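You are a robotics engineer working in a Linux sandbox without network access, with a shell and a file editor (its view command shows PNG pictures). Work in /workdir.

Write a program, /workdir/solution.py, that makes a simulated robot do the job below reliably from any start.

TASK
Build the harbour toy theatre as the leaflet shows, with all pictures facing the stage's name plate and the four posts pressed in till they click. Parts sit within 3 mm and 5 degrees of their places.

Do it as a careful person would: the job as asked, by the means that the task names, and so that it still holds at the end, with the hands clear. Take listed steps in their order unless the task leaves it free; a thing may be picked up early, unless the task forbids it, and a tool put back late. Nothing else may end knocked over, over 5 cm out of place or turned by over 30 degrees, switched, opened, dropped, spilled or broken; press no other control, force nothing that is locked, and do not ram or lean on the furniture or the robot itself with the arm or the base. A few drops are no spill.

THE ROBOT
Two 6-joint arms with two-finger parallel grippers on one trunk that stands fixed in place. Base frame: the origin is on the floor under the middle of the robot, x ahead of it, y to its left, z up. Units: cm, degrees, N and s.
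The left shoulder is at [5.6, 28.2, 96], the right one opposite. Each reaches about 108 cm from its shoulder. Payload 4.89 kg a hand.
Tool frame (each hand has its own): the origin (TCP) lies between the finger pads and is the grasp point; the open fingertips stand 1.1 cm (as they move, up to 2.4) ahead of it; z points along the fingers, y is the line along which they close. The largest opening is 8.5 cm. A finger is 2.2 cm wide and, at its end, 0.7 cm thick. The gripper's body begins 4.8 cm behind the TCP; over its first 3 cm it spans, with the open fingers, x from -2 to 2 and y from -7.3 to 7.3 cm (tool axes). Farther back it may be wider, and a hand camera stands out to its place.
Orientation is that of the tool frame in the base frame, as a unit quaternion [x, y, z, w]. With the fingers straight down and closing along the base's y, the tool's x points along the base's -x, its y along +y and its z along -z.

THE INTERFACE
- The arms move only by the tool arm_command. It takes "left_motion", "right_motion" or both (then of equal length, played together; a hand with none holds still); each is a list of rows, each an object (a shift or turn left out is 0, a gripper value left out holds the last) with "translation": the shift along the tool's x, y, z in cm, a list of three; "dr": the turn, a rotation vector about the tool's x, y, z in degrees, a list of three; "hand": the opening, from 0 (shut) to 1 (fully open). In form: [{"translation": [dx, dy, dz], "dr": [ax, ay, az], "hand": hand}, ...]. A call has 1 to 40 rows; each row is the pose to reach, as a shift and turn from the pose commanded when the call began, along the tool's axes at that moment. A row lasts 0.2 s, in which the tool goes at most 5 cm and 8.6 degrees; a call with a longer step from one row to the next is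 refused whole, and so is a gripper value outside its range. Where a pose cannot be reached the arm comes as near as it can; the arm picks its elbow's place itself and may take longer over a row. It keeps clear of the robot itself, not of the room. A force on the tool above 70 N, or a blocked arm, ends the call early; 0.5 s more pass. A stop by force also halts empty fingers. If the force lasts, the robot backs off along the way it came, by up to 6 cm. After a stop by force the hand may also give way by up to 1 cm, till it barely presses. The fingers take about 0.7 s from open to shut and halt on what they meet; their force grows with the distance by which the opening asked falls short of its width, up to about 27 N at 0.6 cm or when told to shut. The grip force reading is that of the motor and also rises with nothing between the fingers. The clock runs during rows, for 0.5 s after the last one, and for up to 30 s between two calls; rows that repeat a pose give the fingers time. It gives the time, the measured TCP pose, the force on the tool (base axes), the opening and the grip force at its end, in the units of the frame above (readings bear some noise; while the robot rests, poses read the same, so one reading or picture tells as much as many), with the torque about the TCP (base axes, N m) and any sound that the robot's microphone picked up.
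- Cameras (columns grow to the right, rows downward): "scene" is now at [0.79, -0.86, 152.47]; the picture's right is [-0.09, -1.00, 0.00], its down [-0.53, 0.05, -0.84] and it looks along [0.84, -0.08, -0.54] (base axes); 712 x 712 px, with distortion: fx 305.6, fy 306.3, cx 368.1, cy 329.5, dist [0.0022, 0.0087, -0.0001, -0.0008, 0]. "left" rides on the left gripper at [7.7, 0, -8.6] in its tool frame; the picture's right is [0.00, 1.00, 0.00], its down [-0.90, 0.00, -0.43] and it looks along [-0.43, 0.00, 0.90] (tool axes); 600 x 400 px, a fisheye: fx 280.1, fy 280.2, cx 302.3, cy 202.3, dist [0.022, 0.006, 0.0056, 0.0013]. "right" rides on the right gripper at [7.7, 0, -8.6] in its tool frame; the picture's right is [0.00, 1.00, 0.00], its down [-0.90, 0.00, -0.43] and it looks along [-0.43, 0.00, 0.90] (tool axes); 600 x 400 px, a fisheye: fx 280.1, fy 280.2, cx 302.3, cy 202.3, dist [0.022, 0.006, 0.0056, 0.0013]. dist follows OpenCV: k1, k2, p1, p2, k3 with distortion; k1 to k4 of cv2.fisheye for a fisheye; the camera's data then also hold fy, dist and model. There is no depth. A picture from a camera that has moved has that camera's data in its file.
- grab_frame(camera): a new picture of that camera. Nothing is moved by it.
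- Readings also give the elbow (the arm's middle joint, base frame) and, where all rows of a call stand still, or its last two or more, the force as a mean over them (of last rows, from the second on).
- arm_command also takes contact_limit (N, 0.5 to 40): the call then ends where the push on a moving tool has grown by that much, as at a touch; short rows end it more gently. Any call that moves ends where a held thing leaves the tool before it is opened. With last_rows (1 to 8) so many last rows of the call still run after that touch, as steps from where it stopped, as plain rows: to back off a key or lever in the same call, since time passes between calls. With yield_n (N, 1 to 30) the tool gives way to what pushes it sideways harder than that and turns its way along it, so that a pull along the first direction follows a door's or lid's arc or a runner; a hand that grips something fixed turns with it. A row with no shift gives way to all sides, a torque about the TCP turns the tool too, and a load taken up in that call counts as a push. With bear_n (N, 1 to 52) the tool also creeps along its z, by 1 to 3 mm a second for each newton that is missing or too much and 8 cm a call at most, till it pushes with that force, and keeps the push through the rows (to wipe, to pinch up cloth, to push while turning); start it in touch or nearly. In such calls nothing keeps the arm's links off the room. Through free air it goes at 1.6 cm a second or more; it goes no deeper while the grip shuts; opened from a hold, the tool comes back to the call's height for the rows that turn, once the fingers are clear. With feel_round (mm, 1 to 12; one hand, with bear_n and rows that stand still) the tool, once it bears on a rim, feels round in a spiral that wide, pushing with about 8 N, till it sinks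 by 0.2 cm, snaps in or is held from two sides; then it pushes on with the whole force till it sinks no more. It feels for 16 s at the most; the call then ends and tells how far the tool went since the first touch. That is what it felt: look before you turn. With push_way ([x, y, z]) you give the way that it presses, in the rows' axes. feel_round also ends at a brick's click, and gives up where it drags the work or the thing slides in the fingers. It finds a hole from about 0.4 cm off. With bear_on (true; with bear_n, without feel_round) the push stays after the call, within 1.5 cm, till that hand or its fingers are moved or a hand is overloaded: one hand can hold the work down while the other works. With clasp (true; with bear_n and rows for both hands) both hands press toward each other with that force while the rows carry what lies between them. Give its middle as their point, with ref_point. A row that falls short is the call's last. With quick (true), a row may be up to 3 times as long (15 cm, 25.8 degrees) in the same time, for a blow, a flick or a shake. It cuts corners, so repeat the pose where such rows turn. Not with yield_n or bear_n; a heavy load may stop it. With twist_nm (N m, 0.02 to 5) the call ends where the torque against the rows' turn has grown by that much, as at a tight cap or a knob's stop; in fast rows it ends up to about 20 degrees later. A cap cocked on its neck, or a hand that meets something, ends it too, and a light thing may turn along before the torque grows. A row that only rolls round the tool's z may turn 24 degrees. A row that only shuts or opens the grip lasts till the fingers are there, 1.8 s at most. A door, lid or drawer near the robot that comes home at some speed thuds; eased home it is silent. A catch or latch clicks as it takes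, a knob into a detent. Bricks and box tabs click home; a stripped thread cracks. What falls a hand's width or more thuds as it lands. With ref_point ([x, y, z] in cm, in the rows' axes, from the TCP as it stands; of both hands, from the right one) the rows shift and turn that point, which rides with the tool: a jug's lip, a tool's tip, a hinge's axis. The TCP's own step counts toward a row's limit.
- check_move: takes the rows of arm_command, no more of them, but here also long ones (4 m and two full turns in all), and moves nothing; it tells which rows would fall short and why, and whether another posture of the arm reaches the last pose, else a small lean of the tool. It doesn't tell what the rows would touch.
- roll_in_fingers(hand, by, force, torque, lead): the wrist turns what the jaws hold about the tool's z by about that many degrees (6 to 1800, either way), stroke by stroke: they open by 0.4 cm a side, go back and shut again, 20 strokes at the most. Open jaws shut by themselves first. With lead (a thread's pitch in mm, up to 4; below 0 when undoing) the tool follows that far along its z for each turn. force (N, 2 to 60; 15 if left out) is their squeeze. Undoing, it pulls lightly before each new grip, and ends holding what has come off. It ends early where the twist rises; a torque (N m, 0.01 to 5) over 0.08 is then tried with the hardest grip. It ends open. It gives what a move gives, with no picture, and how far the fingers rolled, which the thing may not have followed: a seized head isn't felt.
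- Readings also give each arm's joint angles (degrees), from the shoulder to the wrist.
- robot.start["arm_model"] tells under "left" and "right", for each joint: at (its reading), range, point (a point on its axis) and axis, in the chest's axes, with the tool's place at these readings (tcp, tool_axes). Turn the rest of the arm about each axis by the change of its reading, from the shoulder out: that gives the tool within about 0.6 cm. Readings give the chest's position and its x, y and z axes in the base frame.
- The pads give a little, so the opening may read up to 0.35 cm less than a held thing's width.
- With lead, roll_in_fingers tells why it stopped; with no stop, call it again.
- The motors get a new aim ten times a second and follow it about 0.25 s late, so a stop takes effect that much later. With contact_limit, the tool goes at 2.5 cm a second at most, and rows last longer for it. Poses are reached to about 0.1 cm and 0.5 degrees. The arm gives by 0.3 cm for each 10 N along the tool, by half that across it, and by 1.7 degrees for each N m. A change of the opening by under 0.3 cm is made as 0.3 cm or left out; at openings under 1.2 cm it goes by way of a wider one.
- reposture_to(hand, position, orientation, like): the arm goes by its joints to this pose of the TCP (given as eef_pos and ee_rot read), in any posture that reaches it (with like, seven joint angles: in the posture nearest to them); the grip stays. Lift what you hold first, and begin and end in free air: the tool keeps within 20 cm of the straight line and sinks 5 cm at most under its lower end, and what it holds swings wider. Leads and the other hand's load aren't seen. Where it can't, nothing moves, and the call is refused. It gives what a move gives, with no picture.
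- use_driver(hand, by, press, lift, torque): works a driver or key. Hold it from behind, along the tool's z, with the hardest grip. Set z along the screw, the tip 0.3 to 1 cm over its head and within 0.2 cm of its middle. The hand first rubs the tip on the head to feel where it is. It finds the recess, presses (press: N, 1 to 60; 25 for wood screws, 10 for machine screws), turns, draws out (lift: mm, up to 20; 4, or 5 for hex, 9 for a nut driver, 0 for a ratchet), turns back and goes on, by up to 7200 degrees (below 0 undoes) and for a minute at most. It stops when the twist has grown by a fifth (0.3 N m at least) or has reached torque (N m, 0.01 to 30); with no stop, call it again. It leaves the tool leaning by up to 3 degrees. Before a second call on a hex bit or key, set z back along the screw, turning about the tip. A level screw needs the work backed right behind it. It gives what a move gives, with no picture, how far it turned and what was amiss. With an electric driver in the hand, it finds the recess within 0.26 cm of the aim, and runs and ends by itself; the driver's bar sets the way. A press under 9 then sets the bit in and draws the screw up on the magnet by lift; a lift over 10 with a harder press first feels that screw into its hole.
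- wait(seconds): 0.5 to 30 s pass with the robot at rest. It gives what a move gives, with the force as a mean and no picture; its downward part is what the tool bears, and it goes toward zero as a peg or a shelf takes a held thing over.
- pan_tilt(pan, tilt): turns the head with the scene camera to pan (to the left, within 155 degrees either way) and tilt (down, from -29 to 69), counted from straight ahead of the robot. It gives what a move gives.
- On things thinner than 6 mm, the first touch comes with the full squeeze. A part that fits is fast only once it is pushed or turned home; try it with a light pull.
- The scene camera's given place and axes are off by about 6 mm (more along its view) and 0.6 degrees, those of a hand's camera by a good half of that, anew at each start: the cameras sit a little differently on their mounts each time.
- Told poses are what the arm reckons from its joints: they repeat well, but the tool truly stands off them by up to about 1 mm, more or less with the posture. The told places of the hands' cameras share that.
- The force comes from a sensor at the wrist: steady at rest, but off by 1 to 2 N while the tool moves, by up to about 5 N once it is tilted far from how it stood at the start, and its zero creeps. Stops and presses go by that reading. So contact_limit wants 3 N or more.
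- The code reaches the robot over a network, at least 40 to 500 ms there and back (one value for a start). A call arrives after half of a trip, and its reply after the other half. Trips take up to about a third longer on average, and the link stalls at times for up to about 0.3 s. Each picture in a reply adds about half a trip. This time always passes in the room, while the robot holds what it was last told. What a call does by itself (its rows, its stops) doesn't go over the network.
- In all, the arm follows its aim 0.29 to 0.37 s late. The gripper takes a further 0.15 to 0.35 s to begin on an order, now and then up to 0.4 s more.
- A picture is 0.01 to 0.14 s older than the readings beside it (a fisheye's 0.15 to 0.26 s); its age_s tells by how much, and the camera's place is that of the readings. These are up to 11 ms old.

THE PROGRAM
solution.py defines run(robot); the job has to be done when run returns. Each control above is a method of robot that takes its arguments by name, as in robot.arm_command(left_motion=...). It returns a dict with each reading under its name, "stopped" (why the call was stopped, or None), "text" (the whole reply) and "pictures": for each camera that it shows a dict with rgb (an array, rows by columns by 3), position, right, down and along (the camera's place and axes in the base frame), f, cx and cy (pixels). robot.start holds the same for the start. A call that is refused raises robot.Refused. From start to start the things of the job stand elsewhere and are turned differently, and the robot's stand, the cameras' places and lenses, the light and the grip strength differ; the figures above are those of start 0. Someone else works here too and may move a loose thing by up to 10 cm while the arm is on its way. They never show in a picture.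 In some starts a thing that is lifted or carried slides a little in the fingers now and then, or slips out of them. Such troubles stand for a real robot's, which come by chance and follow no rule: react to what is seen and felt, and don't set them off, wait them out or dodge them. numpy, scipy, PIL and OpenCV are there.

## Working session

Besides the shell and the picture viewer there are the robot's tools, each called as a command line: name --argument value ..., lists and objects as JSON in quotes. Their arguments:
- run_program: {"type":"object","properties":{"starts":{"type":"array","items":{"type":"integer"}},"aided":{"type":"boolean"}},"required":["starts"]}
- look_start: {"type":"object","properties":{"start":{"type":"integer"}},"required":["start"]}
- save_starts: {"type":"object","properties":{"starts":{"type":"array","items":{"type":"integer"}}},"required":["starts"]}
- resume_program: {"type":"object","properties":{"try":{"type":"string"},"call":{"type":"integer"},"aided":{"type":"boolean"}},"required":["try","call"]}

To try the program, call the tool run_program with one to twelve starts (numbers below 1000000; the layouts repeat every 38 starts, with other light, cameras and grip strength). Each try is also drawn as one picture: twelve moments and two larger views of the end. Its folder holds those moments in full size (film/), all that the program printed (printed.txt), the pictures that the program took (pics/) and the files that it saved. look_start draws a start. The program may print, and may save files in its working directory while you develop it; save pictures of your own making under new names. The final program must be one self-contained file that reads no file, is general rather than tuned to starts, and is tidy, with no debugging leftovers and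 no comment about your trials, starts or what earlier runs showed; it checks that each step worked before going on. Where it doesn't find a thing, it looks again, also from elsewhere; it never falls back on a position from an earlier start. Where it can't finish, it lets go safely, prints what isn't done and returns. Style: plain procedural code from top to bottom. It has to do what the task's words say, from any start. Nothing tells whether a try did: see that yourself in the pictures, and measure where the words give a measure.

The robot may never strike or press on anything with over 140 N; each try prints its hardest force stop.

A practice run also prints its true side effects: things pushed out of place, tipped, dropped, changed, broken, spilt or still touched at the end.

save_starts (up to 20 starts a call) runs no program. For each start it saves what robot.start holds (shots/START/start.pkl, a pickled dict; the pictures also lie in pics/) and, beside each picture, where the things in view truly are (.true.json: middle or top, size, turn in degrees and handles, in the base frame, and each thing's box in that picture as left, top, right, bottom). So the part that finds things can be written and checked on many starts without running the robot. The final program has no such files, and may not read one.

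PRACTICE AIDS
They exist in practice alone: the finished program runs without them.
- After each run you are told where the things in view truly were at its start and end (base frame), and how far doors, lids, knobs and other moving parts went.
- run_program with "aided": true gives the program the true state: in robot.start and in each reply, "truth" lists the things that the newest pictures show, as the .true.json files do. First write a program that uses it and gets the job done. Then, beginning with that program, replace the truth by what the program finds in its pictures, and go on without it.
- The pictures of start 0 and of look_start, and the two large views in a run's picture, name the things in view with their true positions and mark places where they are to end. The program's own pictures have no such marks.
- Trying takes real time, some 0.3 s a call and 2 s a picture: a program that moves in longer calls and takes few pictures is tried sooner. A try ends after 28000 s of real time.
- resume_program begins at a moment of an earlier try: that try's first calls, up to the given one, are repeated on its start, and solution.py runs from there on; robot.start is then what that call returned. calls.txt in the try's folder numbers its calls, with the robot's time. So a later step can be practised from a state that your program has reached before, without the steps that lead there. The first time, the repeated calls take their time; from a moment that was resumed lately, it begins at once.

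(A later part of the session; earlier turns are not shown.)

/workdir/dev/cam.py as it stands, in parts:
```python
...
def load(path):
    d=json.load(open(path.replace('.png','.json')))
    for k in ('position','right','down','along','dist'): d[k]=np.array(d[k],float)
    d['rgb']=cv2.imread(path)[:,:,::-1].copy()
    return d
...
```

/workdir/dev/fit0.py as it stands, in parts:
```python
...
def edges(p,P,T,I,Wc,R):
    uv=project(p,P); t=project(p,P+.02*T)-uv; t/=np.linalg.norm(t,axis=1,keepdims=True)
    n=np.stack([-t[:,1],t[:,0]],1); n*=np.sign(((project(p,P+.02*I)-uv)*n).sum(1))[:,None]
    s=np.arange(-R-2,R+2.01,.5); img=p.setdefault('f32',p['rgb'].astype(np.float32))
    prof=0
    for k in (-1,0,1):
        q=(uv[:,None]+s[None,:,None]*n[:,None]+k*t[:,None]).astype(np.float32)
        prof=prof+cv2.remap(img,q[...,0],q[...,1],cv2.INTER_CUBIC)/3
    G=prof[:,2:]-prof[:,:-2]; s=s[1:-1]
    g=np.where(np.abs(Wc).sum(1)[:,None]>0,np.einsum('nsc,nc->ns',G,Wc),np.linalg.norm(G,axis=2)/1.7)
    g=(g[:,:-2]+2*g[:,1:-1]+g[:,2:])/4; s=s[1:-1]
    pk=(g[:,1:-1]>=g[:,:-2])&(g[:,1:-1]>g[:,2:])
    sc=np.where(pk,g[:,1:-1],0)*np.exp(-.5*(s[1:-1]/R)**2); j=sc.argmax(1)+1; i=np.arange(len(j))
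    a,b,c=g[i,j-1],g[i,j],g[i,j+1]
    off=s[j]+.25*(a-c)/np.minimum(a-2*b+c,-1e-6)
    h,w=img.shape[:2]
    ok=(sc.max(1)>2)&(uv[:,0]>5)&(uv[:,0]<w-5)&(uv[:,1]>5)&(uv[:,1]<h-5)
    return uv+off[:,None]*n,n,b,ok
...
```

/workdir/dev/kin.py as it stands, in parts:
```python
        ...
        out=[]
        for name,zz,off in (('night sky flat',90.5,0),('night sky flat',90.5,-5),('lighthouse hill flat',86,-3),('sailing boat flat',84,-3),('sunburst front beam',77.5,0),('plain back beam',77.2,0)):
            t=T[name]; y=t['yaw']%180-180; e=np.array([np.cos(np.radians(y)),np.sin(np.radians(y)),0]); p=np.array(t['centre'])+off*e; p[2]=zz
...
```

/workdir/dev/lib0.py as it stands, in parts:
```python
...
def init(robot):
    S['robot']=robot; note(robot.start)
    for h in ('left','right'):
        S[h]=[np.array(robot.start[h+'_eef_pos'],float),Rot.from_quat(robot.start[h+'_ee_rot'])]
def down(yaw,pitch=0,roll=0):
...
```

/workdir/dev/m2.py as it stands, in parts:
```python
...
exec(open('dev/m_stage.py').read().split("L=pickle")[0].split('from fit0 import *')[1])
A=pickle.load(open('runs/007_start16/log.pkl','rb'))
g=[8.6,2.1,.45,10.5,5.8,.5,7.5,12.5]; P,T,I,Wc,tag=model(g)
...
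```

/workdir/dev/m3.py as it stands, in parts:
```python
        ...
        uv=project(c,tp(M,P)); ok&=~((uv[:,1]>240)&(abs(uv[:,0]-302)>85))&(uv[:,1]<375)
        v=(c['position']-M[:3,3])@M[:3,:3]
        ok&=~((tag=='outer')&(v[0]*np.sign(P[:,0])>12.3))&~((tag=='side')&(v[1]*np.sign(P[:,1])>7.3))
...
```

View /workdir/dev/a.png

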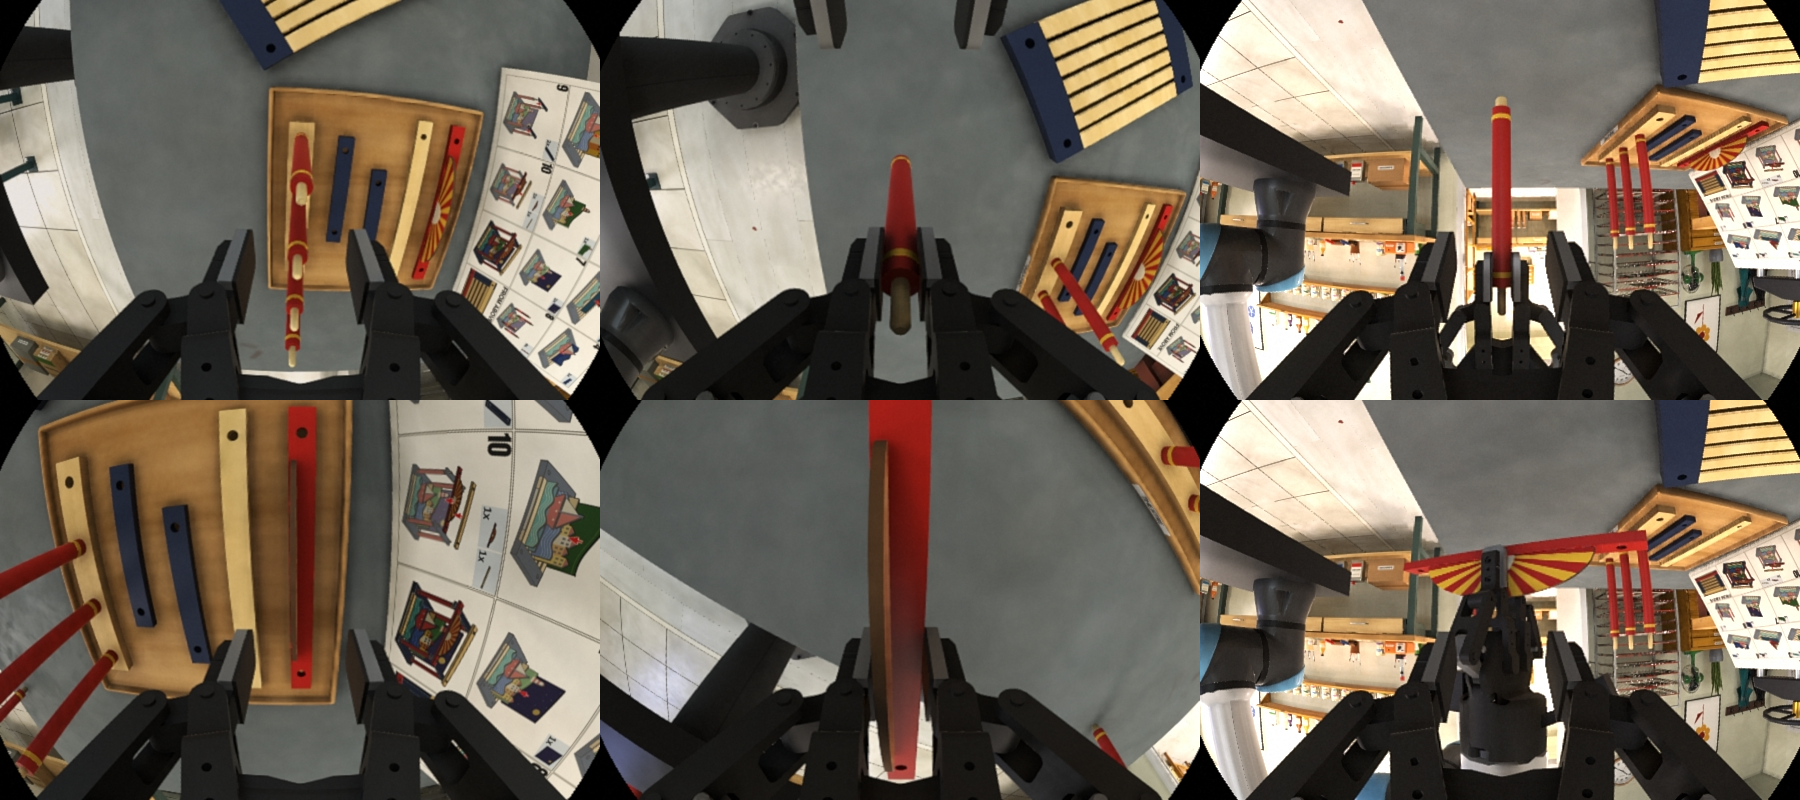

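View /workdir/dev/b.png

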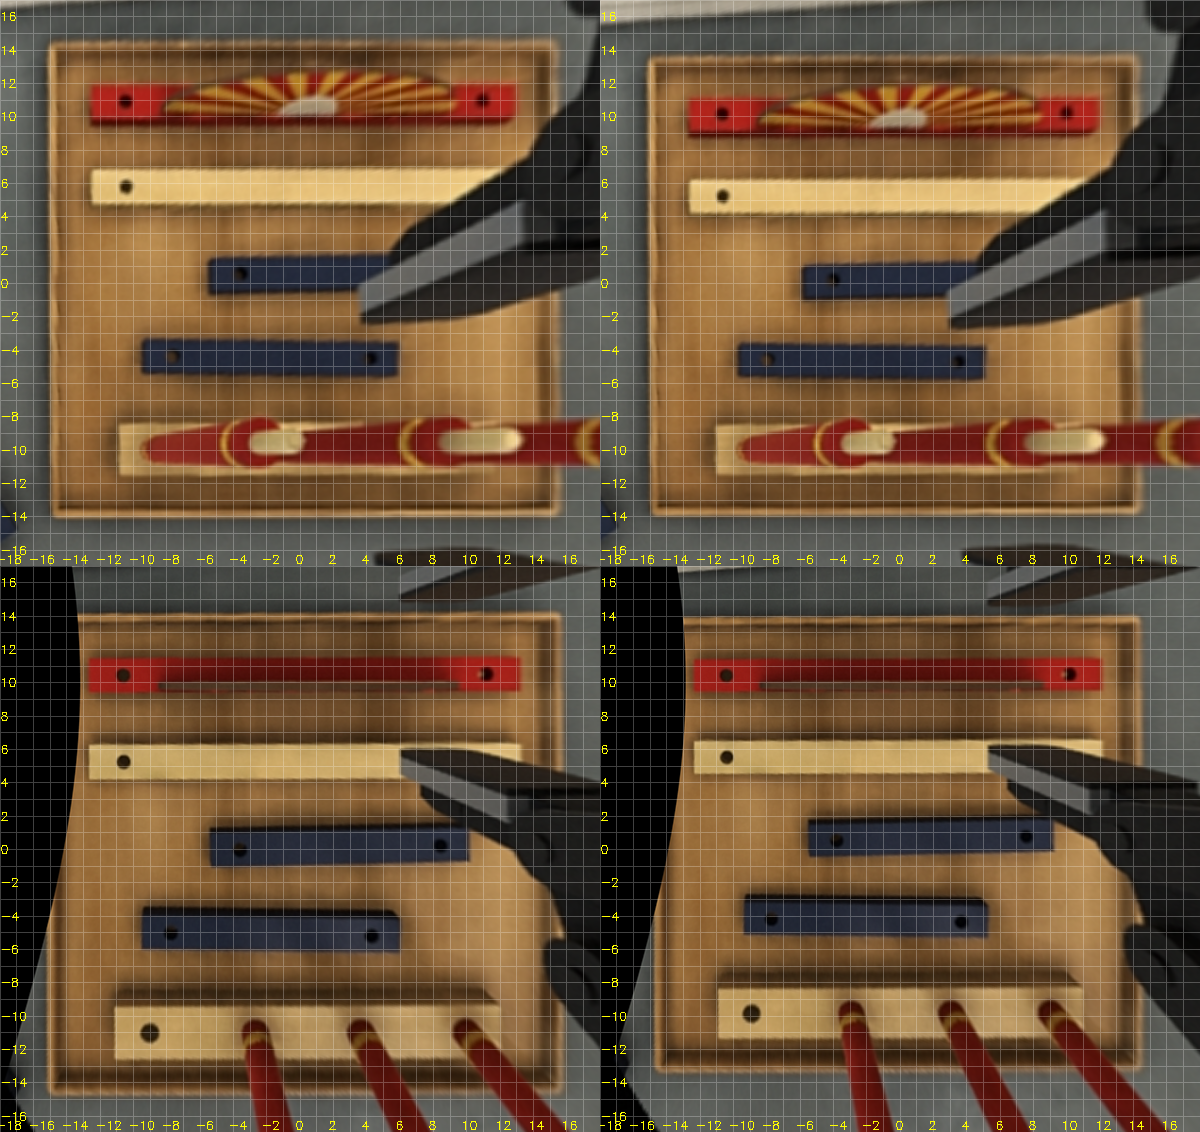

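```bash
mkdir -p /workdir/src && cd /workdir && cat > src/a_shapes.py <<'E'
"""Builds the harbour toy theatre: six flats, four posts, two rails and two beams, in the leaflet's order.

Every thing is a small model of coloured faces that is matched to the pictures. Poses are 4 x 4 matrices in the
base frame; lengths are in cm and angles in degrees.
"""
import itertools

import cv2
import numpy as np
from scipy.spatial.transform import Rotation

TABLE_Z = 74.0
STAGE_HEIGHT = 2.0
SLOT_PITCH, SLOT_DEPTH = 2.1, 1.3
HOLE_X, HOLE_Y = 10.5, 5.8
PEG_LENGTH, POST_BODY, POST_LENGTH = 1.2, 15.0, 18.5
BAR_HEIGHT = 0.9
CAMERA_IN_TOOL = np.array([7.7, 0.0, -8.6])

GREY, WOOD, OAK, NAVY = (100, 105, 100), (225, 190, 110), (165, 118, 62), (42, 50, 75)
DARK, RIM, BACK, WHITE = (22, 18, 16), (105, 70, 45), (150, 115, 75), (190, 178, 150)
RED, GOLD, YELLOW, ROOF = (165, 32, 28), (205, 150, 45), (185, 145, 20), (120, 28, 18)
HIDDEN = (np.nan,) * 3


# ---------------------------------------------------------------- poses

def pose(x=0.0, y=0.0, z=0.0, yaw=0.0, pitch=0.0, roll=0.0):
    matrix = np.eye(4)
    matrix[:3, :3] = Rotation.from_euler("ZYX", [yaw, pitch, roll], degrees=True).as_matrix()
    matrix[:3, 3] = x, y, z
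    return matrix


def offsets(steps):
    """Poses from rows of a shift and a rotation vector."""
    steps = np.asarray(steps, float)
    matrix = np.zeros(steps.shape[:-1] + (4, 4))
    matrix[..., :3, :3] = Rotation.from_rotvec(steps[..., 3:], degrees=True).as_matrix()
    matrix[..., :3, 3] = steps[..., :3]
    matrix[..., 3, 3] = 1
    return matrix


def between(first, second):
    """The shift and rotation vector, in the first pose's axes, that lead to the second."""
    matrix = np.linalg.solve(first, second)
    return np.r_[matrix[:3, 3], Rotation.from_matrix(matrix[:3, :3]).as_rotvec(degrees=True)]


def carried(matrix, points):
    return np.asarray(points, float) @ matrix[:3, :3].T + matrix[:3, 3]


def unit(vectors):
    return vectors / np.maximum(np.linalg.norm(vectors, axis=-1, keepdims=True), 1e-12)


def wrapped(angle, middle=0.0, period=360.0):
    return (angle - middle + period / 2) % period - period / 2 + middle


def bearing(vector):
    return np.degrees(np.arctan2(vector[1], vector[0]))


def level(angle):
    return np.array([np.cos(np.radians(angle)), np.sin(np.radians(angle)), 0.0])


# ---------------------------------------------------------------- shapes

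LYING, STANDING, SIDEWAYS = pose(), pose(roll=90), pose(yaw=90, roll=90)


def rectangle(left, right, low, high):
    return [(left, low), (right, low), (right, high), (left, high)]


def disc(x, y, radius, corners=12):
    return [np.array([x, y]) + radius * level(360 * (i + 0.5) / corners)[:2] for i in range(corners)]


def paint(outline, height, colour, plane=LYING):
    """One face from an anticlockwise outline, as a list of (corners, colour)."""
    return [(carried(plane, [(a, b, height) for a, b in outline]), colour)]


def prism(outline, low, high, colour, plane=LYING, top=None, bottom=None):
    lower, upper = (carried(plane, [(a, b, c) for a, b in outline]) for c in (low, high))
    sides = [(np.array([lower[i - 1], lower[i], upper[i], upper[i - 1]]), colour) for i in range(len(outline))]
    return sides + [(upper, top or colour), (lower[::-1], bottom or colour)]


def shape(faces, spacing=0.6):
    """Prepares faces for ray casting, and samples their edges."""
    prepared, edges = [], {}
    for corners, colour in faces:
        following = np.roll(corners, -1, 0)
        normal = unit(np.cross(corners, following).sum(0))
        first = unit(corners[1] - corners[0])
        basis = np.array([first, np.cross(normal, first), normal])
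        prepared.append((basis, corners[0] @ normal, corners @ basis[:2].T, colour))
        edges.update({frozenset((tuple(a.round(3)), tuple(b.round(3)))): (a, b) for a, b in zip(corners, following)})
    points, spans = [], []
    for a, b in edges.values():
        count = int(np.ceil(np.linalg.norm(b - a) / spacing))
        points += [a + (b - a) * (i + 0.5) / count for i in range(count)]
        spans += [(b - a) / count] * count
    return {"faces": prepared, "points": np.array(points), "spans": np.array(spans)}


def flat_faces(skyline, colour, patches=()):
    """A flat with its origin in the middle of its lower edge and its picture toward -y."""
    faces = prism([(-8.5, 0), (8.5, 0)] + list(skyline)[::-1], -0.2, 0.2, RIM, STANDING, colour, BACK)
    for layer, (outline, tint) in enumerate(patches):
        faces += paint(outline, 0.201 + layer * 1e-4, tint, STANDING)
    return faces


def wavy(mean, swing, crest, period, slope=0.0):
    return [(x, mean + slope * x + swing * np.cos(2 * np.pi * (x - crest) / period)) for x in np.linspace(-8.5, 8.5, 25)]


def boat_faces():
    hull = [(-5.8, 2.8), (0.6, 2.8), (1.9, 5.6), (-7.0, 5.6)]
    jib, mainsail = [(-6.3, 6.05), (-2.85, 6.05), (-2.85, 10.6)], [(-2.45, 6.05), (1.5, 6.05), (-2.45, 11.5)]
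    faces = flat_faces([(-8.5, 3.2), (8.5, 3.2)], (25, 85, 115))
    for outline, colour in ((hull, RED), (jib, WHITE), (mainsail, RED), (rectangle(-2.85, -2.45, 5.6, 11.8), NAVY)):
        faces += prism(outline, -0.2, 0.202, RIM, STANDING, colour, BACK)
    return faces


def houses_faces():
    skyline, patches = [(-8.5, 6.6), (-1.9, 6.6)], []
    for left, eaves, colour in ((-1.9, 7.4, YELLOW), (0.7, 8.8, WHITE), (3.3, 8.0, (180, 100, 12)), (5.9, 9.4, YELLOW)):
        roof = [(left, eaves), (left + 1.3, eaves + 1.3), (left + 2.6, eaves)]
        skyline += roof
        patches += [(rectangle(left, left + 2.6, 1.0, eaves), colour), (roof[::-1], ROOF)]
    return flat_faces(skyline, (165, 125, 55), patches)


def lighthouse_faces():
    def storey(low, high):
        below, above = (1.1 - (h - 9.0) * 0.095 for h in (low, high))
        return [(-5.7 - below, low), (-5.7 + below, low), (-5.7 + above, high), (-5.7 - above, high)]

    faces = flat_faces(wavy(8.8, 1.2, -5.0, 20.4), (45, 100, 30))
    faces += prism(storey(9.0, 13.2), -0.2, 0.202, RIM, STANDING, WHITE, BACK)
    faces += prism([(-6.5, 13.2), (-4.9, 13.2), (-5.7, 14.3)], -0.2, 0.202, RIM, STANDING, RED, BACK)
    for low in (9.84, 11.52):
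        faces += paint(storey(low, low + 0.84), 0.203, RED, STANDING)
    return faces


def stage_faces():
    """The stage with its origin in the middle of its top and its name plate toward -y."""
    faces = prism(rectangle(-12.5, 12.5, -7.5, 7.5), -STAGE_HEIGHT, 0, NAVY)
    faces += prism(rectangle(-8.6, 8.6, -7.501, 7.501), -SLOT_DEPTH, 0.001, WOOD)
    for slot in range(6):
        y = (slot - 2.5) * SLOT_PITCH
        faces += paint(rectangle(-8.6, 8.6, y - 0.22, y + 0.22), 0.002, DARK)
    for x, y in itertools.product((-HOLE_X, HOLE_X), (-HOLE_Y, HOLE_Y)):
        faces += paint(disc(x, y, 0.52), 0.002, (12, 14, 20))
    return faces


def holder_faces():
    faces = prism(rectangle(-9.75, 9.75, -10.2, 10.2), 0, 0.6, OAK)
    for side in (-9.25, 9.25):
        faces += prism(rectangle(side - 0.5, side + 0.5, -10.2, 10.2), 0.6, 1.8, OAK)
    return faces + prism(rectangle(-6, 6, -10.2, 10.2), 0.6, 1.9, OAK)


def tray_faces():
    faces = prism(rectangle(-14.7, 14.7, -13.6, 13.6), 0, 0.4, OAK)
    for side in (-1, 1):
        faces += prism(rectangle(side * 14.5 - 0.2, side * 14.5 + 0.2, -13.6, 13.6), 0.4, 1.6, OAK)
        faces += prism(rectangle(-14.7, 14.7, side * 13.4 - 0.2, side * 13.4 + 0.2), 0.4, 1.6, OAK)
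    return faces + prism(rectangle(-11, 11, -11.4, -8.4), 0.4, 1.6, OAK, top=WOOD)


def post_faces():
    """A post with its origin at its lower tip."""
    shoulder = PEG_LENGTH + POST_BODY
    faces = prism(disc(0, 0, 0.5), 0.1, PEG_LENGTH, WOOD) + prism(disc(0, 0, 0.33), shoulder, POST_LENGTH - 0.1, WOOD)
    faces += prism(disc(0, 0, 0.81), PEG_LENGTH, shoulder, RED)
    for low in (1.95, 15.0):
        faces += prism(disc(0, 0, 0.83), low, low + 0.45, GOLD)
    return faces


def bar_faces(length, hole, colour):
    """A rail or beam with its origin in the middle of its underside."""
    faces = prism(rectangle(-length / 2, length / 2, -1, 1), 0, BAR_HEIGHT, colour)
    for x in (-hole, hole):
        faces += paint(disc(x, 0, 0.41), BAR_HEIGHT + 0.001, DARK)
    return faces


def sunburst_faces():
    crest = [(8.25 * x, BAR_HEIGHT + 3.6 * y) for x, y, _ in map(level, np.linspace(0, 180, 17))]
    return bar_faces(25, HOLE_X, RED) + prism(crest, 0.45, 0.85, RIM, STANDING, (185, 95, 28), BACK)


def fingertips(width):
    """How far the fingertips stand ahead of the TCP at an opening."""
    return 2.45 - 1.35 * (width / 8.5) ** 2


def gripper_faces(width):
    """The gripper's outline, a little oversize; it only serves to leave out what it hides."""
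    tip, half = fingertips(width), width / 2
    faces = prism(rectangle(-4.2, 4.2, -4.5, 4.5), -16, -4.6, HIDDEN)
    links = [(half - 0.1, tip - 3.4), (1.0, -5.0), (7.3, -5.0), (half + 3.4, tip - 4.7), (half + 1.6, tip - 3.4)]
    for plane in (SIDEWAYS, pose(yaw=180) @ SIDEWAYS):
        faces += prism(rectangle(half, half + 0.9, tip - 3.8, tip + 0.2), -1.3, 1.3, HIDDEN, plane)
        faces += prism(links, -2.1, 2.1, HIDDEN, plane)
    return faces


E
cat > src/b_vision.py <<'E'
# ---------------------------------------------------------------- vision

scene = []
lenses = {name: np.zeros(10) for name in ("scene", "left", "right")}


def add_thing(name, faces, where, on=None, **more):
    thing = {"name": name, **shape(faces), "pose": where, "on": on, **more}
    scene.append(thing)
    return thing


def load_of(thing):
    return [other for other in scene if other["on"] is thing]


def put(thing, where):
    """Notes a thing's new pose; what rides on it goes along."""
    for other in load_of(thing):
        put(other, where @ np.linalg.solve(thing["pose"], other["pose"]))
    thing["pose"] = where


def make_view(name, picture, grippers):
    told = np.eye(4)
    told[:3, :3] = Rotation.from_matrix(np.array([picture[k] for k in ("right", "down", "along")]).T).as_matrix()
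    told[:3, 3] = picture["position"]
    return {"name": name, "told": told, "drift": np.zeros(6), "picture": picture, "grippers": grippers,
            "image": picture["rgb"].astype(np.float32)}


def camera_of(view):
    """The camera's pose, focal lengths, centre and radial terms, with the calibration applied."""
    picture, lens = view["picture"], lenses[view["name"]]
    terms = np.array(picture["dist"], float)[:4 if picture["model"] == "fisheye" else 2]
    terms[0] += lens[9] / 100
    return (view["told"] @ offsets(lens[:6] + view["drift"]), np.array([picture["f"], picture["fy"]]) * (1 + lens[6] / 100),
            np.array([picture["cx"], picture["cy"]]) + lens[7:9], np.r_[terms[::-1], 1])


def project(view, points):
    frame, focal, centre, terms = camera_of(view)
    local = (points - frame[:3, 3]) @ frame[:3, :3]
    aside = np.hypot(local[..., 0], local[..., 1]) + 1e-9
    if view["picture"]["model"] == "fisheye":
        radius = np.arctan2(aside, local[..., 2])
    else:
        radius = aside / np.maximum(local[..., 2], aside / 10)
    return local[..., :2] * (radius * np.polyval(terms, radius ** 2) / aside)[..., None] * focal + centre


def rays(view, pixels):
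    frame, focal, centre, terms = camera_of(view)
    plain = (pixels - centre) / focal
    radius = bent = np.linalg.norm(plain, axis=1)
    for _ in range(8):
        radius = bent / np.polyval(terms, radius ** 2)
    angle = radius if view["picture"]["model"] == "fisheye" else np.arctan(radius)
    return frame[:3, 3], np.c_[unit(plain) * np.sin(angle)[:, None], np.cos(angle)] @ frame[:3, :3].T


def in_picture(view, pixels, margin=6):
    size = np.array(view["image"].shape[1::-1])
    inside = ((pixels > margin) & (pixels < size - margin)).all(-1)
    return inside & (np.linalg.norm(pixels - size / 2, axis=-1) < size[0] / 2 - margin)


def cast(view, pixels):
    """The distance and colour that the model of the scene shows at these pixels."""
    eye, directions = rays(view, pixels)
    distance = (eye[2] - TABLE_Z) / np.maximum(-directions[:, 2], 0.01)
    colours = np.tile(np.array(GREY, float), (len(pixels), 1))
    for thing in scene + view["grippers"]:
        origin = (eye - thing["pose"][:3, 3]) @ thing["pose"][:3, :3]
        local = directions @ thing["pose"][:3, :3]
        box = np.array([thing["points"].min(0) - 0.3, thing["points"].max(0) + 0.3])
        bounds = (box - origin)[:, None] / (local + 1e-12)
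        index = np.flatnonzero(bounds.min(0).max(1).clip(0) < bounds.max(0).min(1))
        local = local[index].T
        for basis, height, outline, colour in thing["faces"] if len(index) else ():
            start = basis @ origin
            if start[2] <= height:
                continue
            way = basis @ local
            length = (height - start[2]) / np.minimum(way[2], -1e-9)
            u, v = start[:2, None] + length * way[:2]
            (left, low), (right, high) = outline.min(0), outline.max(0)
            near = np.flatnonzero((u > left) & (u < right) & (v > low) & (v < high) & (length < distance[index]))
            if len(near):
                (u0, v0), (u1, v1) = outline.T[:, :, None], np.roll(outline, 1, 0).T[:, :, None]
                u, v = u[near], v[near]
                crossed = ((v0 > v) != (v1 > v)) & (u < u0 + (v - v0) * (u1 - u0) / (v1 - v0 + 1e-12))
                hit = near[crossed.sum(0) % 2 == 1]
                distance[index[hit]], colours[index[hit]] = length[hit], colour
    return distance, colours


def edge_normals(view, points, spans):
    pixels = project(view, points)
    along = (project(view, points + 0.02 * spans) - pixels) / 0.02
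    return pixels, unit(along[:, ::-1] * (-1, 1)), np.linalg.norm(along, axis=1)


def both_sides(view, pixels, normals, gap):
    distance, colours = cast(view, np.r_[pixels - gap * normals, pixels + gap * normals])
    return distance.reshape(2, -1), colours.reshape(2, -1, 3)


def visible_edges(view, group):
    """Samples of a group's edges that should show: points and spans in its first thing's axes, colour steps, weights."""
    points = np.concatenate([carried(thing["pose"], thing["points"]) for thing in group])
    spans = np.concatenate([thing["spans"] @ thing["pose"][:3, :3].T for thing in group])
    pixels, normals, lengths = edge_normals(view, points, spans)
    keep = np.flatnonzero(in_picture(view, pixels) & (lengths > 0.3))
    distance, colours = both_sides(view, pixels[keep], normals[keep], 0.05)
    unhidden = distance.min(0) > np.linalg.norm(points[keep] - camera_of(view)[0][:3, 3], axis=1) - 0.3
    keep = keep[unhidden & (np.abs(colours[1] - colours[0]).sum(1) > 1)]
    colours = both_sides(view, pixels[keep], normals[keep], 1.3)[1]
    steps = colours[1] - colours[0]
    strong = np.linalg.norm(steps, axis=1) > 30
    keep, frame = keep[strong], group[0]["pose"]
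    return (carried(np.linalg.inv(frame), points[keep]), spans[keep] @ frame[:3, :3], steps[strong],
            np.minimum(lengths[keep] / 4, 1))


def sample(image, pixels):
    pixels = pixels.astype(np.float32)
    return cv2.remap(image, pixels[..., 0], pixels[..., 1], cv2.INTER_CUBIC, borderMode=cv2.BORDER_REPLICATE)


def match_edges(view, pixels, normals, steps, reach):
    """How far along its normal each expected colour step lies in the picture, and how clearly it shows (0 to 1)."""
    shifts = np.arange(-reach - 2, reach + 2.01, 0.5)
    lines = pixels[:, None] + shifts[:, None] * normals[:, None]
    profile = sum(sample(view["image"], lines + k * normals[:, None, ::-1] * (1, -1)) for k in (-1, 0, 1)) / 3
    change = profile[:, 2:] - profile[:, :-2]
    change = (change[:, :-2] + 2 * change[:, 1:-1] + change[:, 2:]) / 4
    slope = np.einsum("nsc,nc->ns", change, unit(steps))
    before, middle, after, shifts = slope[:, :-2], slope[:, 1:-1], slope[:, 2:], shifts[3:-3]
    clear = np.clip(middle / (0.25 * np.linalg.norm(steps, axis=1))[:, None], 0, 1.5)
    clear *= (middle >= before) & (middle > after)
    clear *= (middle / (np.linalg.norm(change[:, 1:-1], axis=2) + 1e-6)) ** 2
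    best = np.arange(len(pixels)), (clear * np.exp(-(shifts / reach) ** 2)).argmax(1)
    fine = 0.25 * (before[best] - after[best]) / np.minimum(before[best] - 2 * middle[best] + after[best], -1e-6)
    return shifts[best[1]] + fine.clip(-0.5, 0.5), np.clip(2 * clear[best] - 0.3, 0, 1)


def edge_equations(view, frame, edges, reach):
    """Misses in pixels, their weights, and their slopes by the thing's pose, the camera's pose and the lens."""
    local, spans, steps, weights = edges
    points = carried(frame, local)
    pixels, normals, _ = edge_normals(view, points, spans @ frame[:3, :3].T)
    misses, clear = match_edges(view, pixels, normals, steps, reach)
    slope = np.stack([((project(view, points + 1e-3 * axis) - pixels) * normals).sum(1) / 1e-3 for axis in np.eye(3)], 1)

    def by_pose(matrix):
        return np.c_[slope @ matrix[:3, :3], np.radians(np.cross(points - matrix[:3, 3], slope)) @ matrix[:3, :3]]

    camera, focal, centre, _ = camera_of(view)
    outward = ((pixels - centre) * normals).sum(1) / 100
    by_lens = np.c_[outward, normals, outward * (((pixels - centre) / focal) ** 2).sum(1)]
    return misses, weights * clear, by_pose(frame), -by_pose(camera), by_lens


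def align(views, groups, spreads, drifts=None, lens_spread=0.0, reaches=(6, 4, 2.5, 2)):
    """Moves each group till its edges lie on those in the views, and tells for each what share of them does.

    The spreads say how far each group's pose, each view's pose and the first camera's calibration may be off.
    """
    spread = np.r_[np.ravel(spreads), np.ravel(drifts or [np.zeros(6)] * len(views)), lens_spread * np.ones(10)]
    total, first_view = np.zeros(len(spread)), 6 * len(groups)
    for turn, reach in enumerate(reaches):
        if turn % 2 == 0:
            edges = [[visible_edges(view, group) for group in groups] for view in views]
        blocks, found, expected = [(np.zeros((1, len(spread))), [0], [0])], np.zeros(len(groups)), np.zeros(len(groups))
        for (v, view), (g, group) in itertools.product(enumerate(views), enumerate(groups)):
            if len(edges[v][g][0]):
                misses, weights, by_thing, by_camera, by_lens = edge_equations(view, group[0]["pose"], edges[v][g], reach)
                slopes = np.zeros((len(misses), len(spread)))
                slopes[:, 6 * g:][:, :6], slopes[:, first_view + 6 * v:][:, :6] = by_thing, by_camera
                slopes[:, -10:] = np.c_[by_camera, by_lens]
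                blocks.append((slopes * spread, misses, weights))
                found[g] += weights[np.abs(misses) < 1.0].sum()
                expected[g] += edges[v][g][3].sum()
        slopes, misses, weights = (np.concatenate(column) for column in zip(*blocks))
        step = np.zeros(len(spread))
        for tolerance in reach * np.geomspace(0.7, 0.25, 8):
            weighted = slopes.T * weights / (1 + ((misses - slopes @ step) / tolerance) ** 2)
            step = np.linalg.solve(weighted @ slopes + np.eye(len(spread)), weighted @ misses - total)
        total += step
        step = step * spread
        for g, group in enumerate(groups):
            put(group[0], group[0]["pose"] @ offsets(step[6 * g:][:6]))
        for v, view in enumerate(views):
            view["drift"] = view["drift"] + step[first_view + 6 * v:][:6]
        lenses[views[0]["name"]] += step[-10:]
    return found / (expected + 10)


def tones(colours):
    """Colours as brightness and two hues, on a scale on which exposure and colour cast only add a constant."""
    mix = np.array([[0.25, 0.25, 0.25], [0.8, -0.8, 0.0], [0.4, 0.4, -0.8]], np.float32)
    return np.log(np.maximum(colours, 0) + 20) @ mix.T


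def colour_dots(view, group, gap):
    """Points on both sides of a group's edges, gap cm from them, in its first thing's axes, with their tones."""
    frame = group[0]["pose"]
    local, spans, _, weights = visible_edges(view, group)
    chosen = np.flatnonzero(np.diff(np.floor(np.r_[0, np.cumsum(weights)] * 120 / max(weights.sum(), 1))))
    points = carried(frame, local[chosen])
    pixels, normals, _ = edge_normals(view, points, spans[chosen] @ frame[:3, :3].T)
    camera, focal = camera_of(view)[:2]
    away = np.linalg.norm(points - camera[:3, 3], axis=1)
    pixels = np.concatenate([pixels + (side * gap * focal[0] / away)[:, None] * normals for side in (-1, -0.4, 0.4, 1)])
    (eye, directions), (distance, colours), away = rays(view, pixels), cast(view, pixels), np.tile(away, 4)
    dots = eye + directions * np.where(np.abs(distance - away) < 4, distance, away)[:, None]
    known = np.isfinite(colours[:, 0])
    return carried(np.linalg.inv(frame), dots[known]), tones(colours[known])


def likeness(view, image, dots, expected, poses):
    """The correlation between the dots' tones and the picture's, for each of many poses."""
    scores = []
    for some in np.array_split(poses, len(poses) // 1000 + 1):
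        pixels = project(view, dots @ some[:, :3, :3].transpose(0, 2, 1) + some[:, None, :3, 3])
        seen = sample(image, pixels)
        seen = (seen - seen.mean(1, keepdims=True)) * in_picture(view, pixels)[..., None]
        scores.append(unit(seen.reshape(len(some), -1)) @ unit((expected - expected.mean(0)).ravel()))
    return np.concatenate(scores)


def search(views, group, span, step):
    """Puts a group where, within a span around its pose, it looks most like the views, and tells how alike they are."""
    start, span = group[0]["pose"], np.array(span, float)
    size = np.linalg.norm(group[0]["points"].std(0))
    steps = np.r_[[step] * 3, [np.degrees(step / size / 1.5)] * 3] * (span > 0)
    counts = np.ceil(span / np.maximum(steps, 1e-9)).astype(int)
    grid = np.array(list(itertools.product(*(range(-n, n + 1) for n in counts)))) * steps
    around = np.array(list(itertools.product(*((-1, 0, 1) if n else (0,) for n in counts))))
    templates = [(view, *colour_dots(view, group, max(1.2 * step, 0.5))) for view in views]
    templates = [template for template in templates if len(template[1]) > 20]
    if not templates:
        return 0.0
    for _ in range(4):
        scores = 0
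        for view, dots, expected in templates:
            camera, focal = camera_of(view)[:2]
            blur = 0.3 * steps[:3].max() * focal[0] / np.linalg.norm(start[:3, 3] - camera[:3, 3])
            image = cv2.GaussianBlur(tones(view["image"]), (0, 0), max(blur, 0.6))
            scores = scores + likeness(view, image, dots, expected, start @ offsets(grid)) / len(templates)
        best = grid[np.argsort(-scores)[:12]]
        steps = steps / 2
        grid = np.unique((best[:, None] + around * steps).reshape(-1, 6).round(6), axis=0)
    put(group[0], start @ offsets(best[0]))
    return scores.max()


E
cat > dev/core.py <<'E'
import sys,pickle,json,time,glob
exec(open('/workdir/src/a_shapes.py').read()); exec(open('/workdir/src/b_vision.py').read())
np.set_printoptions(suppress=True,precision=2,linewidth=200)
def save(f,im): cv2.imwrite(f,np.ascontiguousarray(im[:,:,::-1]))
def render(view,s=2):
    h,w=view['image'].shape[:2]; g=np.stack(np.meshgrid(np.arange(0,w,s),np.arange(0,h,s)),-1).astype(float)
    c=cast(view,g.reshape(-1,2))[1].reshape(g.shape[:2]+(3,))
    return cv2.resize(np.nan_to_num(c).astype(np.uint8),(w,h),interpolation=cv2.INTER_NEAREST)
def overlay(view,groups,z=2,box=None):
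    im=cv2.resize(view['picture']['rgb'],None,fx=z,fy=z,interpolation=cv2.INTER_CUBIC)
    for g in groups:
        l,s,st,w=visible_edges(view,g)
        if not len(l): continue
        F=g[0]['pose']; px,n,_=edge_normals(view,carried(F,l),s@F[:3,:3].T); m,c=match_edges(view,px,n,st,2)
        for p,mm,cc in zip(px,m,c):
            q=((p+.5)*z-.5)*16; cv2.circle(im,(int(q[0]),int(q[1])),16,(0,255,0) if abs(mm)<1 and cc>.5 else (255,255,0) if abs(mm)<1 and cc>0 else (255,0,255),-1,cv2.LINE_AA,4)
    return im if box is None else im[box[1]*z:box[3]*z,box[0]*z:box[2]*z]
FL={'low wave':flat_faces(wavy(3.85,.55,1.45,5.6),(22,100,90)),'sailing boat':boat_faces(),'high wave':flat_faces(wavy(5.55,.6,.75,7,.085),(25,50,125)),
'harbour houses':houses_faces(),'lighthouse hill':lighthouse_faces(),'night sky':flat_faces([(-8.5,15.6),(8.5,15.6)],(42,33,80),[(disc(4.25,13.2,1.3),(185,165,70))])}
ORDER=['high wave','low wave','harbour houses','sailing boat','lighthouse hill','night sky']
def world():
    scene.clear()
    st=add_thing('stage',stage_faces(),pose(82,-2,76))
    H=pose(86,25,74,-90); ho=add_thing('holder',holder_faces(),H)
    for i,n in enumerate(ORDER): add_thing(n,FL[n],H@pose(0,-8.75+3.5*i,.6),ho)
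    T=pose(86,-33,74,-90); tr=add_thing('tray',tray_faces(),T)
    for x in (-9,-3,3,9): add_thing('post',post_faces(),T@pose(x,-10,.4),tr)
    for n,f,x,y in (('rail',bar_faces(15,HOLE_Y,NAVY),-2,-4.6),('rail',bar_faces(15,HOLE_Y,NAVY),2,.4),('beam',bar_faces(25,HOLE_X,WOOD),0,5.4),('sun',sunburst_faces(),0,10.4)): add_thing(n,f,T@pose(x,y,.4),tr)
    return st,ho,tr
def grippers(r):
    out=[]
    for h in ('left','right'):
        M=np.eye(4); M[:3,:3]=Rotation.from_quat(r[h+'_ee_rot']).as_matrix(); M[:3,3]=r[h+'_eef_pos']
        out.append({**shape(gripper_faces(r[h+'_width']),5),'pose':M})
    return out
E
cat > dev/t1.py <<'E'
exec(open('/workdir/dev/core.py').read())
for s in range(int(sys.argv[1]),int(sys.argv[2])):
    S=pickle.load(open(f'shots/{s}/start.pkl','rb')); T={t['name']:t for t in json.load(open(f'shots/{s}/pics/000_scene.true.json'))['things']}
    t0=time.time(); st,ho,tr=world(); v=make_view('scene',S['pictures']['scene'],grippers(S)); out=f'{s:2d}'
    for th,name,span in ((ho,'scenery holder',(20,20,0,0,0,40)),(tr,'theatre frame tray',(20,20,0,0,0,30)),(st,'toy theatre stage',(25,25,0,0,0,90))):
        sc=search([v],[th]+load_of(th),span,2.0)
        t=T.get(name)
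        if t is None: out+=f' | {name[-6:]} none {sc:.2f}'; continue
        e=th['pose'][:2,3]-t['centre'][:2]; ye=wrapped(bearing(th['pose'][:,0])-t['yaw'],0,180)
        out+=f' | {name[-6:]} {sc:.2f} {e[0]:5.1f} {e[1]:5.1f} {ye:5.1f}'
    print(out,f'{time.time()-t0:.1f}s',flush=True)
E
python3 dev/t1.py 0 38
```

```text
 0 | holder 0.81   0.8   1.1   0.6 | e tray none 0.84 |  stage 0.69   1.0   0.4  -0.1 2.1s
 1 | holder none 0.85 | e tray 0.81  -1.4   0.8   1.2 |  stage 0.67  -2.1   0.4   1.1 2.1s
 2 | holder none 0.82 | e tray 0.71  -2.2  -0.8  -2.6 |  stage 0.62  -2.2  -1.0   0.6 2.1s
 3 | holder none 0.74 | e tray none 0.78 |  stage 0.68  -1.0   0.9   0.0 2.1s
 4 | holder none 0.80 | e tray 0.83   0.2  -0.5  -0.6 |  stage 0.71   0.2   0.0   0.1 2.1s
 5 | holder none 0.84 | e tray 0.63  -1.0  -0.8   1.8 |  stage 0.66  -0.8  -0.8   0.3 2.1s
 6 | holder none 0.79 | e tray 0.62  -0.3   0.0  -0.4 |  stage 0.75  -0.5   0.3   0.7 2.1s
 7 | holder 0.74   0.8   0.6   1.5 | e tray none 0.78 |  stage 0.70   0.9   0.7   0.3 2.1s
 8 | holder 0.83   0.8   1.4  -0.1 | e tray none 0.81 |  stage 0.80   0.5   1.3   0.1 2.1s
 9 | holder none 0.81 | e tray none 0.77 |  stage 0.52   0.3   0.1  -0.4 2.1s
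10 | holder 0.80  -3.1   0.1   0.1 | e tray none 0.76 |  stage 0.69  -2.7   0.6   0.3 2.0s
11 | holder none 0.85 | e tray 0.71  -1.5   0.4   3.6 |  stage 0.58  -1.4  -0.6  -0.5 2.1s
12 | holder none 0.84 | e tray 0.82  -1.8   0.0  -0.6 |  stage 0.72  -1.5   0.0   0.2 2.0s
13 | holder none 0.86 | e tray 0.81  -0.4  -0.8  -2.0 |  stage 0.69  -0.2  -0.6  -0.6 2.0s
14 | holder 0.85  -1.2  -0.1   1.7 | e tray none 0.78 |  stage 0.67  -1.0   0.0   0.6 2.0s
15 | holder 0.84   0.2   0.4   0.4 | e tray none 0.73 |  stage 0.64   0.2   0.5   0.0 2.0s
16 | holder 0.88  -0.7  -0.9   0.9 | e tray none 0.81 |  stage 0.68  -0.6  -0.5  -0.5 1.9s
17 | holder none 0.75 | e tray 0.75   0.5   0.7   3.0 |  stage 0.62   0.7   0.2   0.9 2.0s
18 | holder 0.86  -1.3   0.0   1.5 | e tray none 0.76 |  stage 0.72  -0.8   0.2   0.1 2.0s
19 | holder none 0.86 | e tray 0.85  -0.2   0.0   0.0 |  stage 0.69   0.1   0.0   0.0 2.0s
20 | holder 0.80  -1.1  -1.6   0.0 | e tray none 0.66 |  stage 0.74  -1.0  -1.0  -0.9 2.0s
21 | holder none 0.76 | e tray 0.66   1.0  -1.1  -1.4 |  stage 0.68   0.8  -0.4  -0.9 2.0s
22 | holder 0.81   2.5   1.5   0.6 | e tray none 0.82 |  stage 0.55   2.6   0.8   0.3 2.0s
23 | holder 0.82  -0.3  -0.8   0.2 | e tray none 0.83 |  stage 0.69  -0.2  -0.6  -0.2 2.1s
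24 | holder none 0.86 | e tray none 0.74 |  stage 0.55   0.2  -0.2   0.7 2.1s
25 | holder none 0.69 | e tray 0.68  -0.2   2.2   8.6 |  stage 0.75  -0.2   0.5   0.9 2.0s
26 | holder 0.83   1.2   0.6   0.7 | e tray none 0.73 |  stage 0.67   1.0   0.2   0.0 2.0s
27 | holder none 0.81 | e tray none 0.77 |  stage 0.69  -1.1   0.4   0.2 2.0s
28 | holder 0.84  -1.5   0.0   0.9 | e tray none 0.82 |  stage 0.66  -1.5  -0.1  -1.1 2.0s
29 | holder none 0.72 | e tray 0.63  -0.1   0.5  -1.6 |  stage 0.55   0.5   0.0  -0.6 1.9s
30 | holder 0.79  -0.9  -0.2  -1.4 | e tray none 0.81 |  stage 0.67  -1.0   0.2   0.3 1.9s
31 | holder 0.85  -0.8   1.4   0.1 | e tray none 0.83 |  stage 0.70  -0.5   1.5   0.4 1.9s
32 | holder 0.86   1.0  -1.1   0.1 | e tray none 0.82 |  stage 0.65   1.2  -0.9  -1.5 2.0s
33 | holder none 0.82 | e tray 0.77   0.5  -1.2  -3.0 |  stage 0.62   0.7   0.1  -0.5 2.0s
34 | holder none 0.84 | e tray none 0.85 |  stage 0.73   0.2   0.0  -0.7 2.0s
35 | holder 0.83   1.8   0.4   1.3 | e tray none 0.76 |  stage 0.54   1.8   0.0  -0.4 1.9s
36 | holder 0.83   1.0   0.8  -0.4 | e tray none 0.82 |  stage 0.60   0.6   0.7   0.4 1.9s
37 | holder none 0.82 | e tray 0.76   0.5  -0.8  -1.2 |  stage 0.69   1.2  -0.5  -0.5 2.0s
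```

```bash
cd /workdir && cat > dev/t2.py <<'E'
exec(open('/workdir/dev/core.py').read())
A=pickle.load(open('runs/007_start16/log.pkl','rb'))
print([(l[0],l[1]) for l in A])
LS=np.array([.35,.35,.35,.35,.35,.35,.6,1.5,1.5,1.])
for h in ('left','right'):
    scene.clear(); st=add_thing('stage',stage_faces(),pose(64,1,76,28))
    V=[make_view(h,l[2],grippers(l[4])) for l in A if l[0] in('stage','close') and l[1]==h]
    t0=time.time()
    print(search(V[:1],[st],(3,3,0,0,0,10),1.0),st['pose'][:3,3],bearing(st['pose'][:,0]),time.time()-t0)
    q=align(V,[[st]],[(1,1,.15,.2,.2,2)],None,LS,reaches=(10,8,6,4,2.5,2))
    print(h,len(V),q,lenses[h],st['pose'][:3,3],Rotation.from_matrix(st['pose'][:3,:3]).as_euler('ZYX',degrees=True),time.time()-t0)
    P=st['pose'].copy()
    for v in V:
        put(st,P); q=align([v],[[st]],[(1,1,1,.1,.1,2)],reaches=(3,2)); print('   ',q,between(P,st['pose']).round(3))
    put(st,P)
pickle.dump(lenses,open('dev/lens16.pkl','wb'))
save('dev/a.png',np.vstack([np.hstack([overlay(v,[[st]]) for v in V[:1]]+[cv2.resize(render(V[0]),None,fx=2,fy=2)[:,200:1000]])]))
E
python3 dev/t2.py
```

```text
[('early', 'left'), ('stage', 'left'), ('early', 'left'), ('stage', 'left'), ('early', 'left'), ('stage', 'left'), ('early', 'left'), ('stage', 'left'), ('stage', 'left'), ('stage', 'left'), ('stage', 'left'), ('stage', 'left'), ('stage', 'left'), ('stage', 'left'), ('stage', 'left'), ('stage', 'left'), ('stage', 'left'), ('stage', 'left'), ('stage', 'left'), ('stage', 'left'), ('early', 'right'), ('stage', 'right'), ('early', 'right'), ('stage', 'right'), ('early', 'right'), ('stage', 'right'), ('early', 'right'), ('stage', 'right'), ('stage', 'right'), ('stage', 'right'), ('stage', 'right'), ('stage', 'right'), ('stage', 'right'), ('stage', 'right'), ('stage',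 'right'), ('stage', 'right'), ('stage', 'right'), ('stage', 'right'), ('stage', 'right'), ('stage', 'right'), ('posts', 'right'), ('posts', 'right'), ('tray', 'right'), ('tray', 'right'), ('above high', 'left'), ('grip high', 'left'), ('held high', 'left'), ('flat high', 'right'), ('above low', 'left'), ('grip low', 'left'), ('held low', 'left'), ('flat low', 'right'), ('above harbour', 'left'), ('grip harbour', 'left'), ('held harbour', 'left'), ('flat harbour', 'right'), ('above sailing', 'left'), ('grip sailing', 'left'), ('held sailing', 'left'), ('flat sailing', 'right'), ('above lighthouse', 'left'), ('grip lighthouse', 'left'), ('held lighthouse', 'left'), ('flat lighthouse', 'right')]
0.9163166003861538 [64.75  0.12 76.  ] 30.545931 0.08806943893432617
left 16 [0.98] [ 0.05  0.21 -0.15 -0.21  0.14  0.22  0.46 -0.49  1.63  0.32] [64.88  0.23 75.91] [30.3  -0.01 -0.05] 0.7535145282745361
    [0.97] [ 0.03  0.01 -0.05 -0.02 -0.01 -0.01]
    [0.97] [-0.04 -0.    0.01  0.06  0.04 -0.02]
    [0.97] [-0.01  0.01  0.   -0.02  0.01  0.  ]
    [0.97] [ 0.01 -0.01  0.03 -0.04 -0.03 -0.01]
    [0.97] [ 0.04  0.02  0.01 -0.01 -0.04 -0.06]
    [0.97] [-0.02 -0.01  0.    0.    0.02  0.05]
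    [0.97] [ 0.04  0.   -0.    0.03  0.02 -0.01]
    [0.96] [-0.   -0.   -0.01 -0.05  0.04  0.02]
    [0.97] [ 0.01  0.02  0.   -0.    0.01 -0.  ]
    [0.98] [ 0.02 -0.03 -0.01 -0.01 -0.01 -0.01]
    [0.97] [-0.   -0.01  0.   -0.02 -0.03  0.  ]
    [0.96] [ 0.01 -0.    0.01  0.03 -0.    0.01]
    [0.96] [-0.01 -0.    0.    0.02 -0.01 -0.03]
    [0.97] [-0.01  0.01  0.03 -0.    0.04 -0.01]
    [0.96] [-0.03  0.   -0.01 -0.01  0.    0.03]
    [0.96] [-0.02  0.   -0.01 -0.    0.02 -0.  ]
0.9175260928904871 [64.47  0.12 76.  ] 30.036744000000002 0.06964349746704102
right 16 [0.98] [ 0.02  0.35  0.34 -0.36  0.08 -0.18  0.33 -1.47  1.87  0.28] [64.9   0.23 75.84] [30.37 -0.02  0.12] 0.7206497192382812
    [0.97] [ 0.02 -0.01 -0.03 -0.02  0.   -0.01]
    [0.96] [-0.03  0.   -0.02  0.03 -0.   -0.06]
    [0.97] [ 0.    0.01 -0.01  0.01  0.01  0.01]
    [0.97] [-0.04 -0.01  0.01 -0.06 -0.01 -0.04]
    [0.96] [ 0.03  0.01  0.02 -0.01 -0.    0.01]
    [0.96] [-0.02 -0.01 -0.01  0.    0.03 -0.01]
    [0.96] [ 0.04 -0.01  0.01  0.02 -0.01  0.01]
    [0.97] [-0.01 -0.   -0.01 -0.05  0.05  0.01]
    [0.96] [-0.01  0.    0.02  0.    0.02  0.01]
    [0.97] [-0.   -0.    0.    0.   -0.01  0.01]
    [0.97] [ 0.01  0.    0.   -0.02 -0.03 -0.03]
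    [0.96] [0.01 0.01 0.01 0.04 0.   0.01]
    [0.96] [ 0.01 -0.01 -0.02  0.03 -0.01 -0.07]
    [0.97] [-0.01 -0.    0.01  0.01  0.04  0.02]
    [0.96] [ 0.01 -0.    0.01 -0.01  0.    0.01]
    [0.96] [-0.    0.01  0.02  0.01  0.02  0.  ]
```

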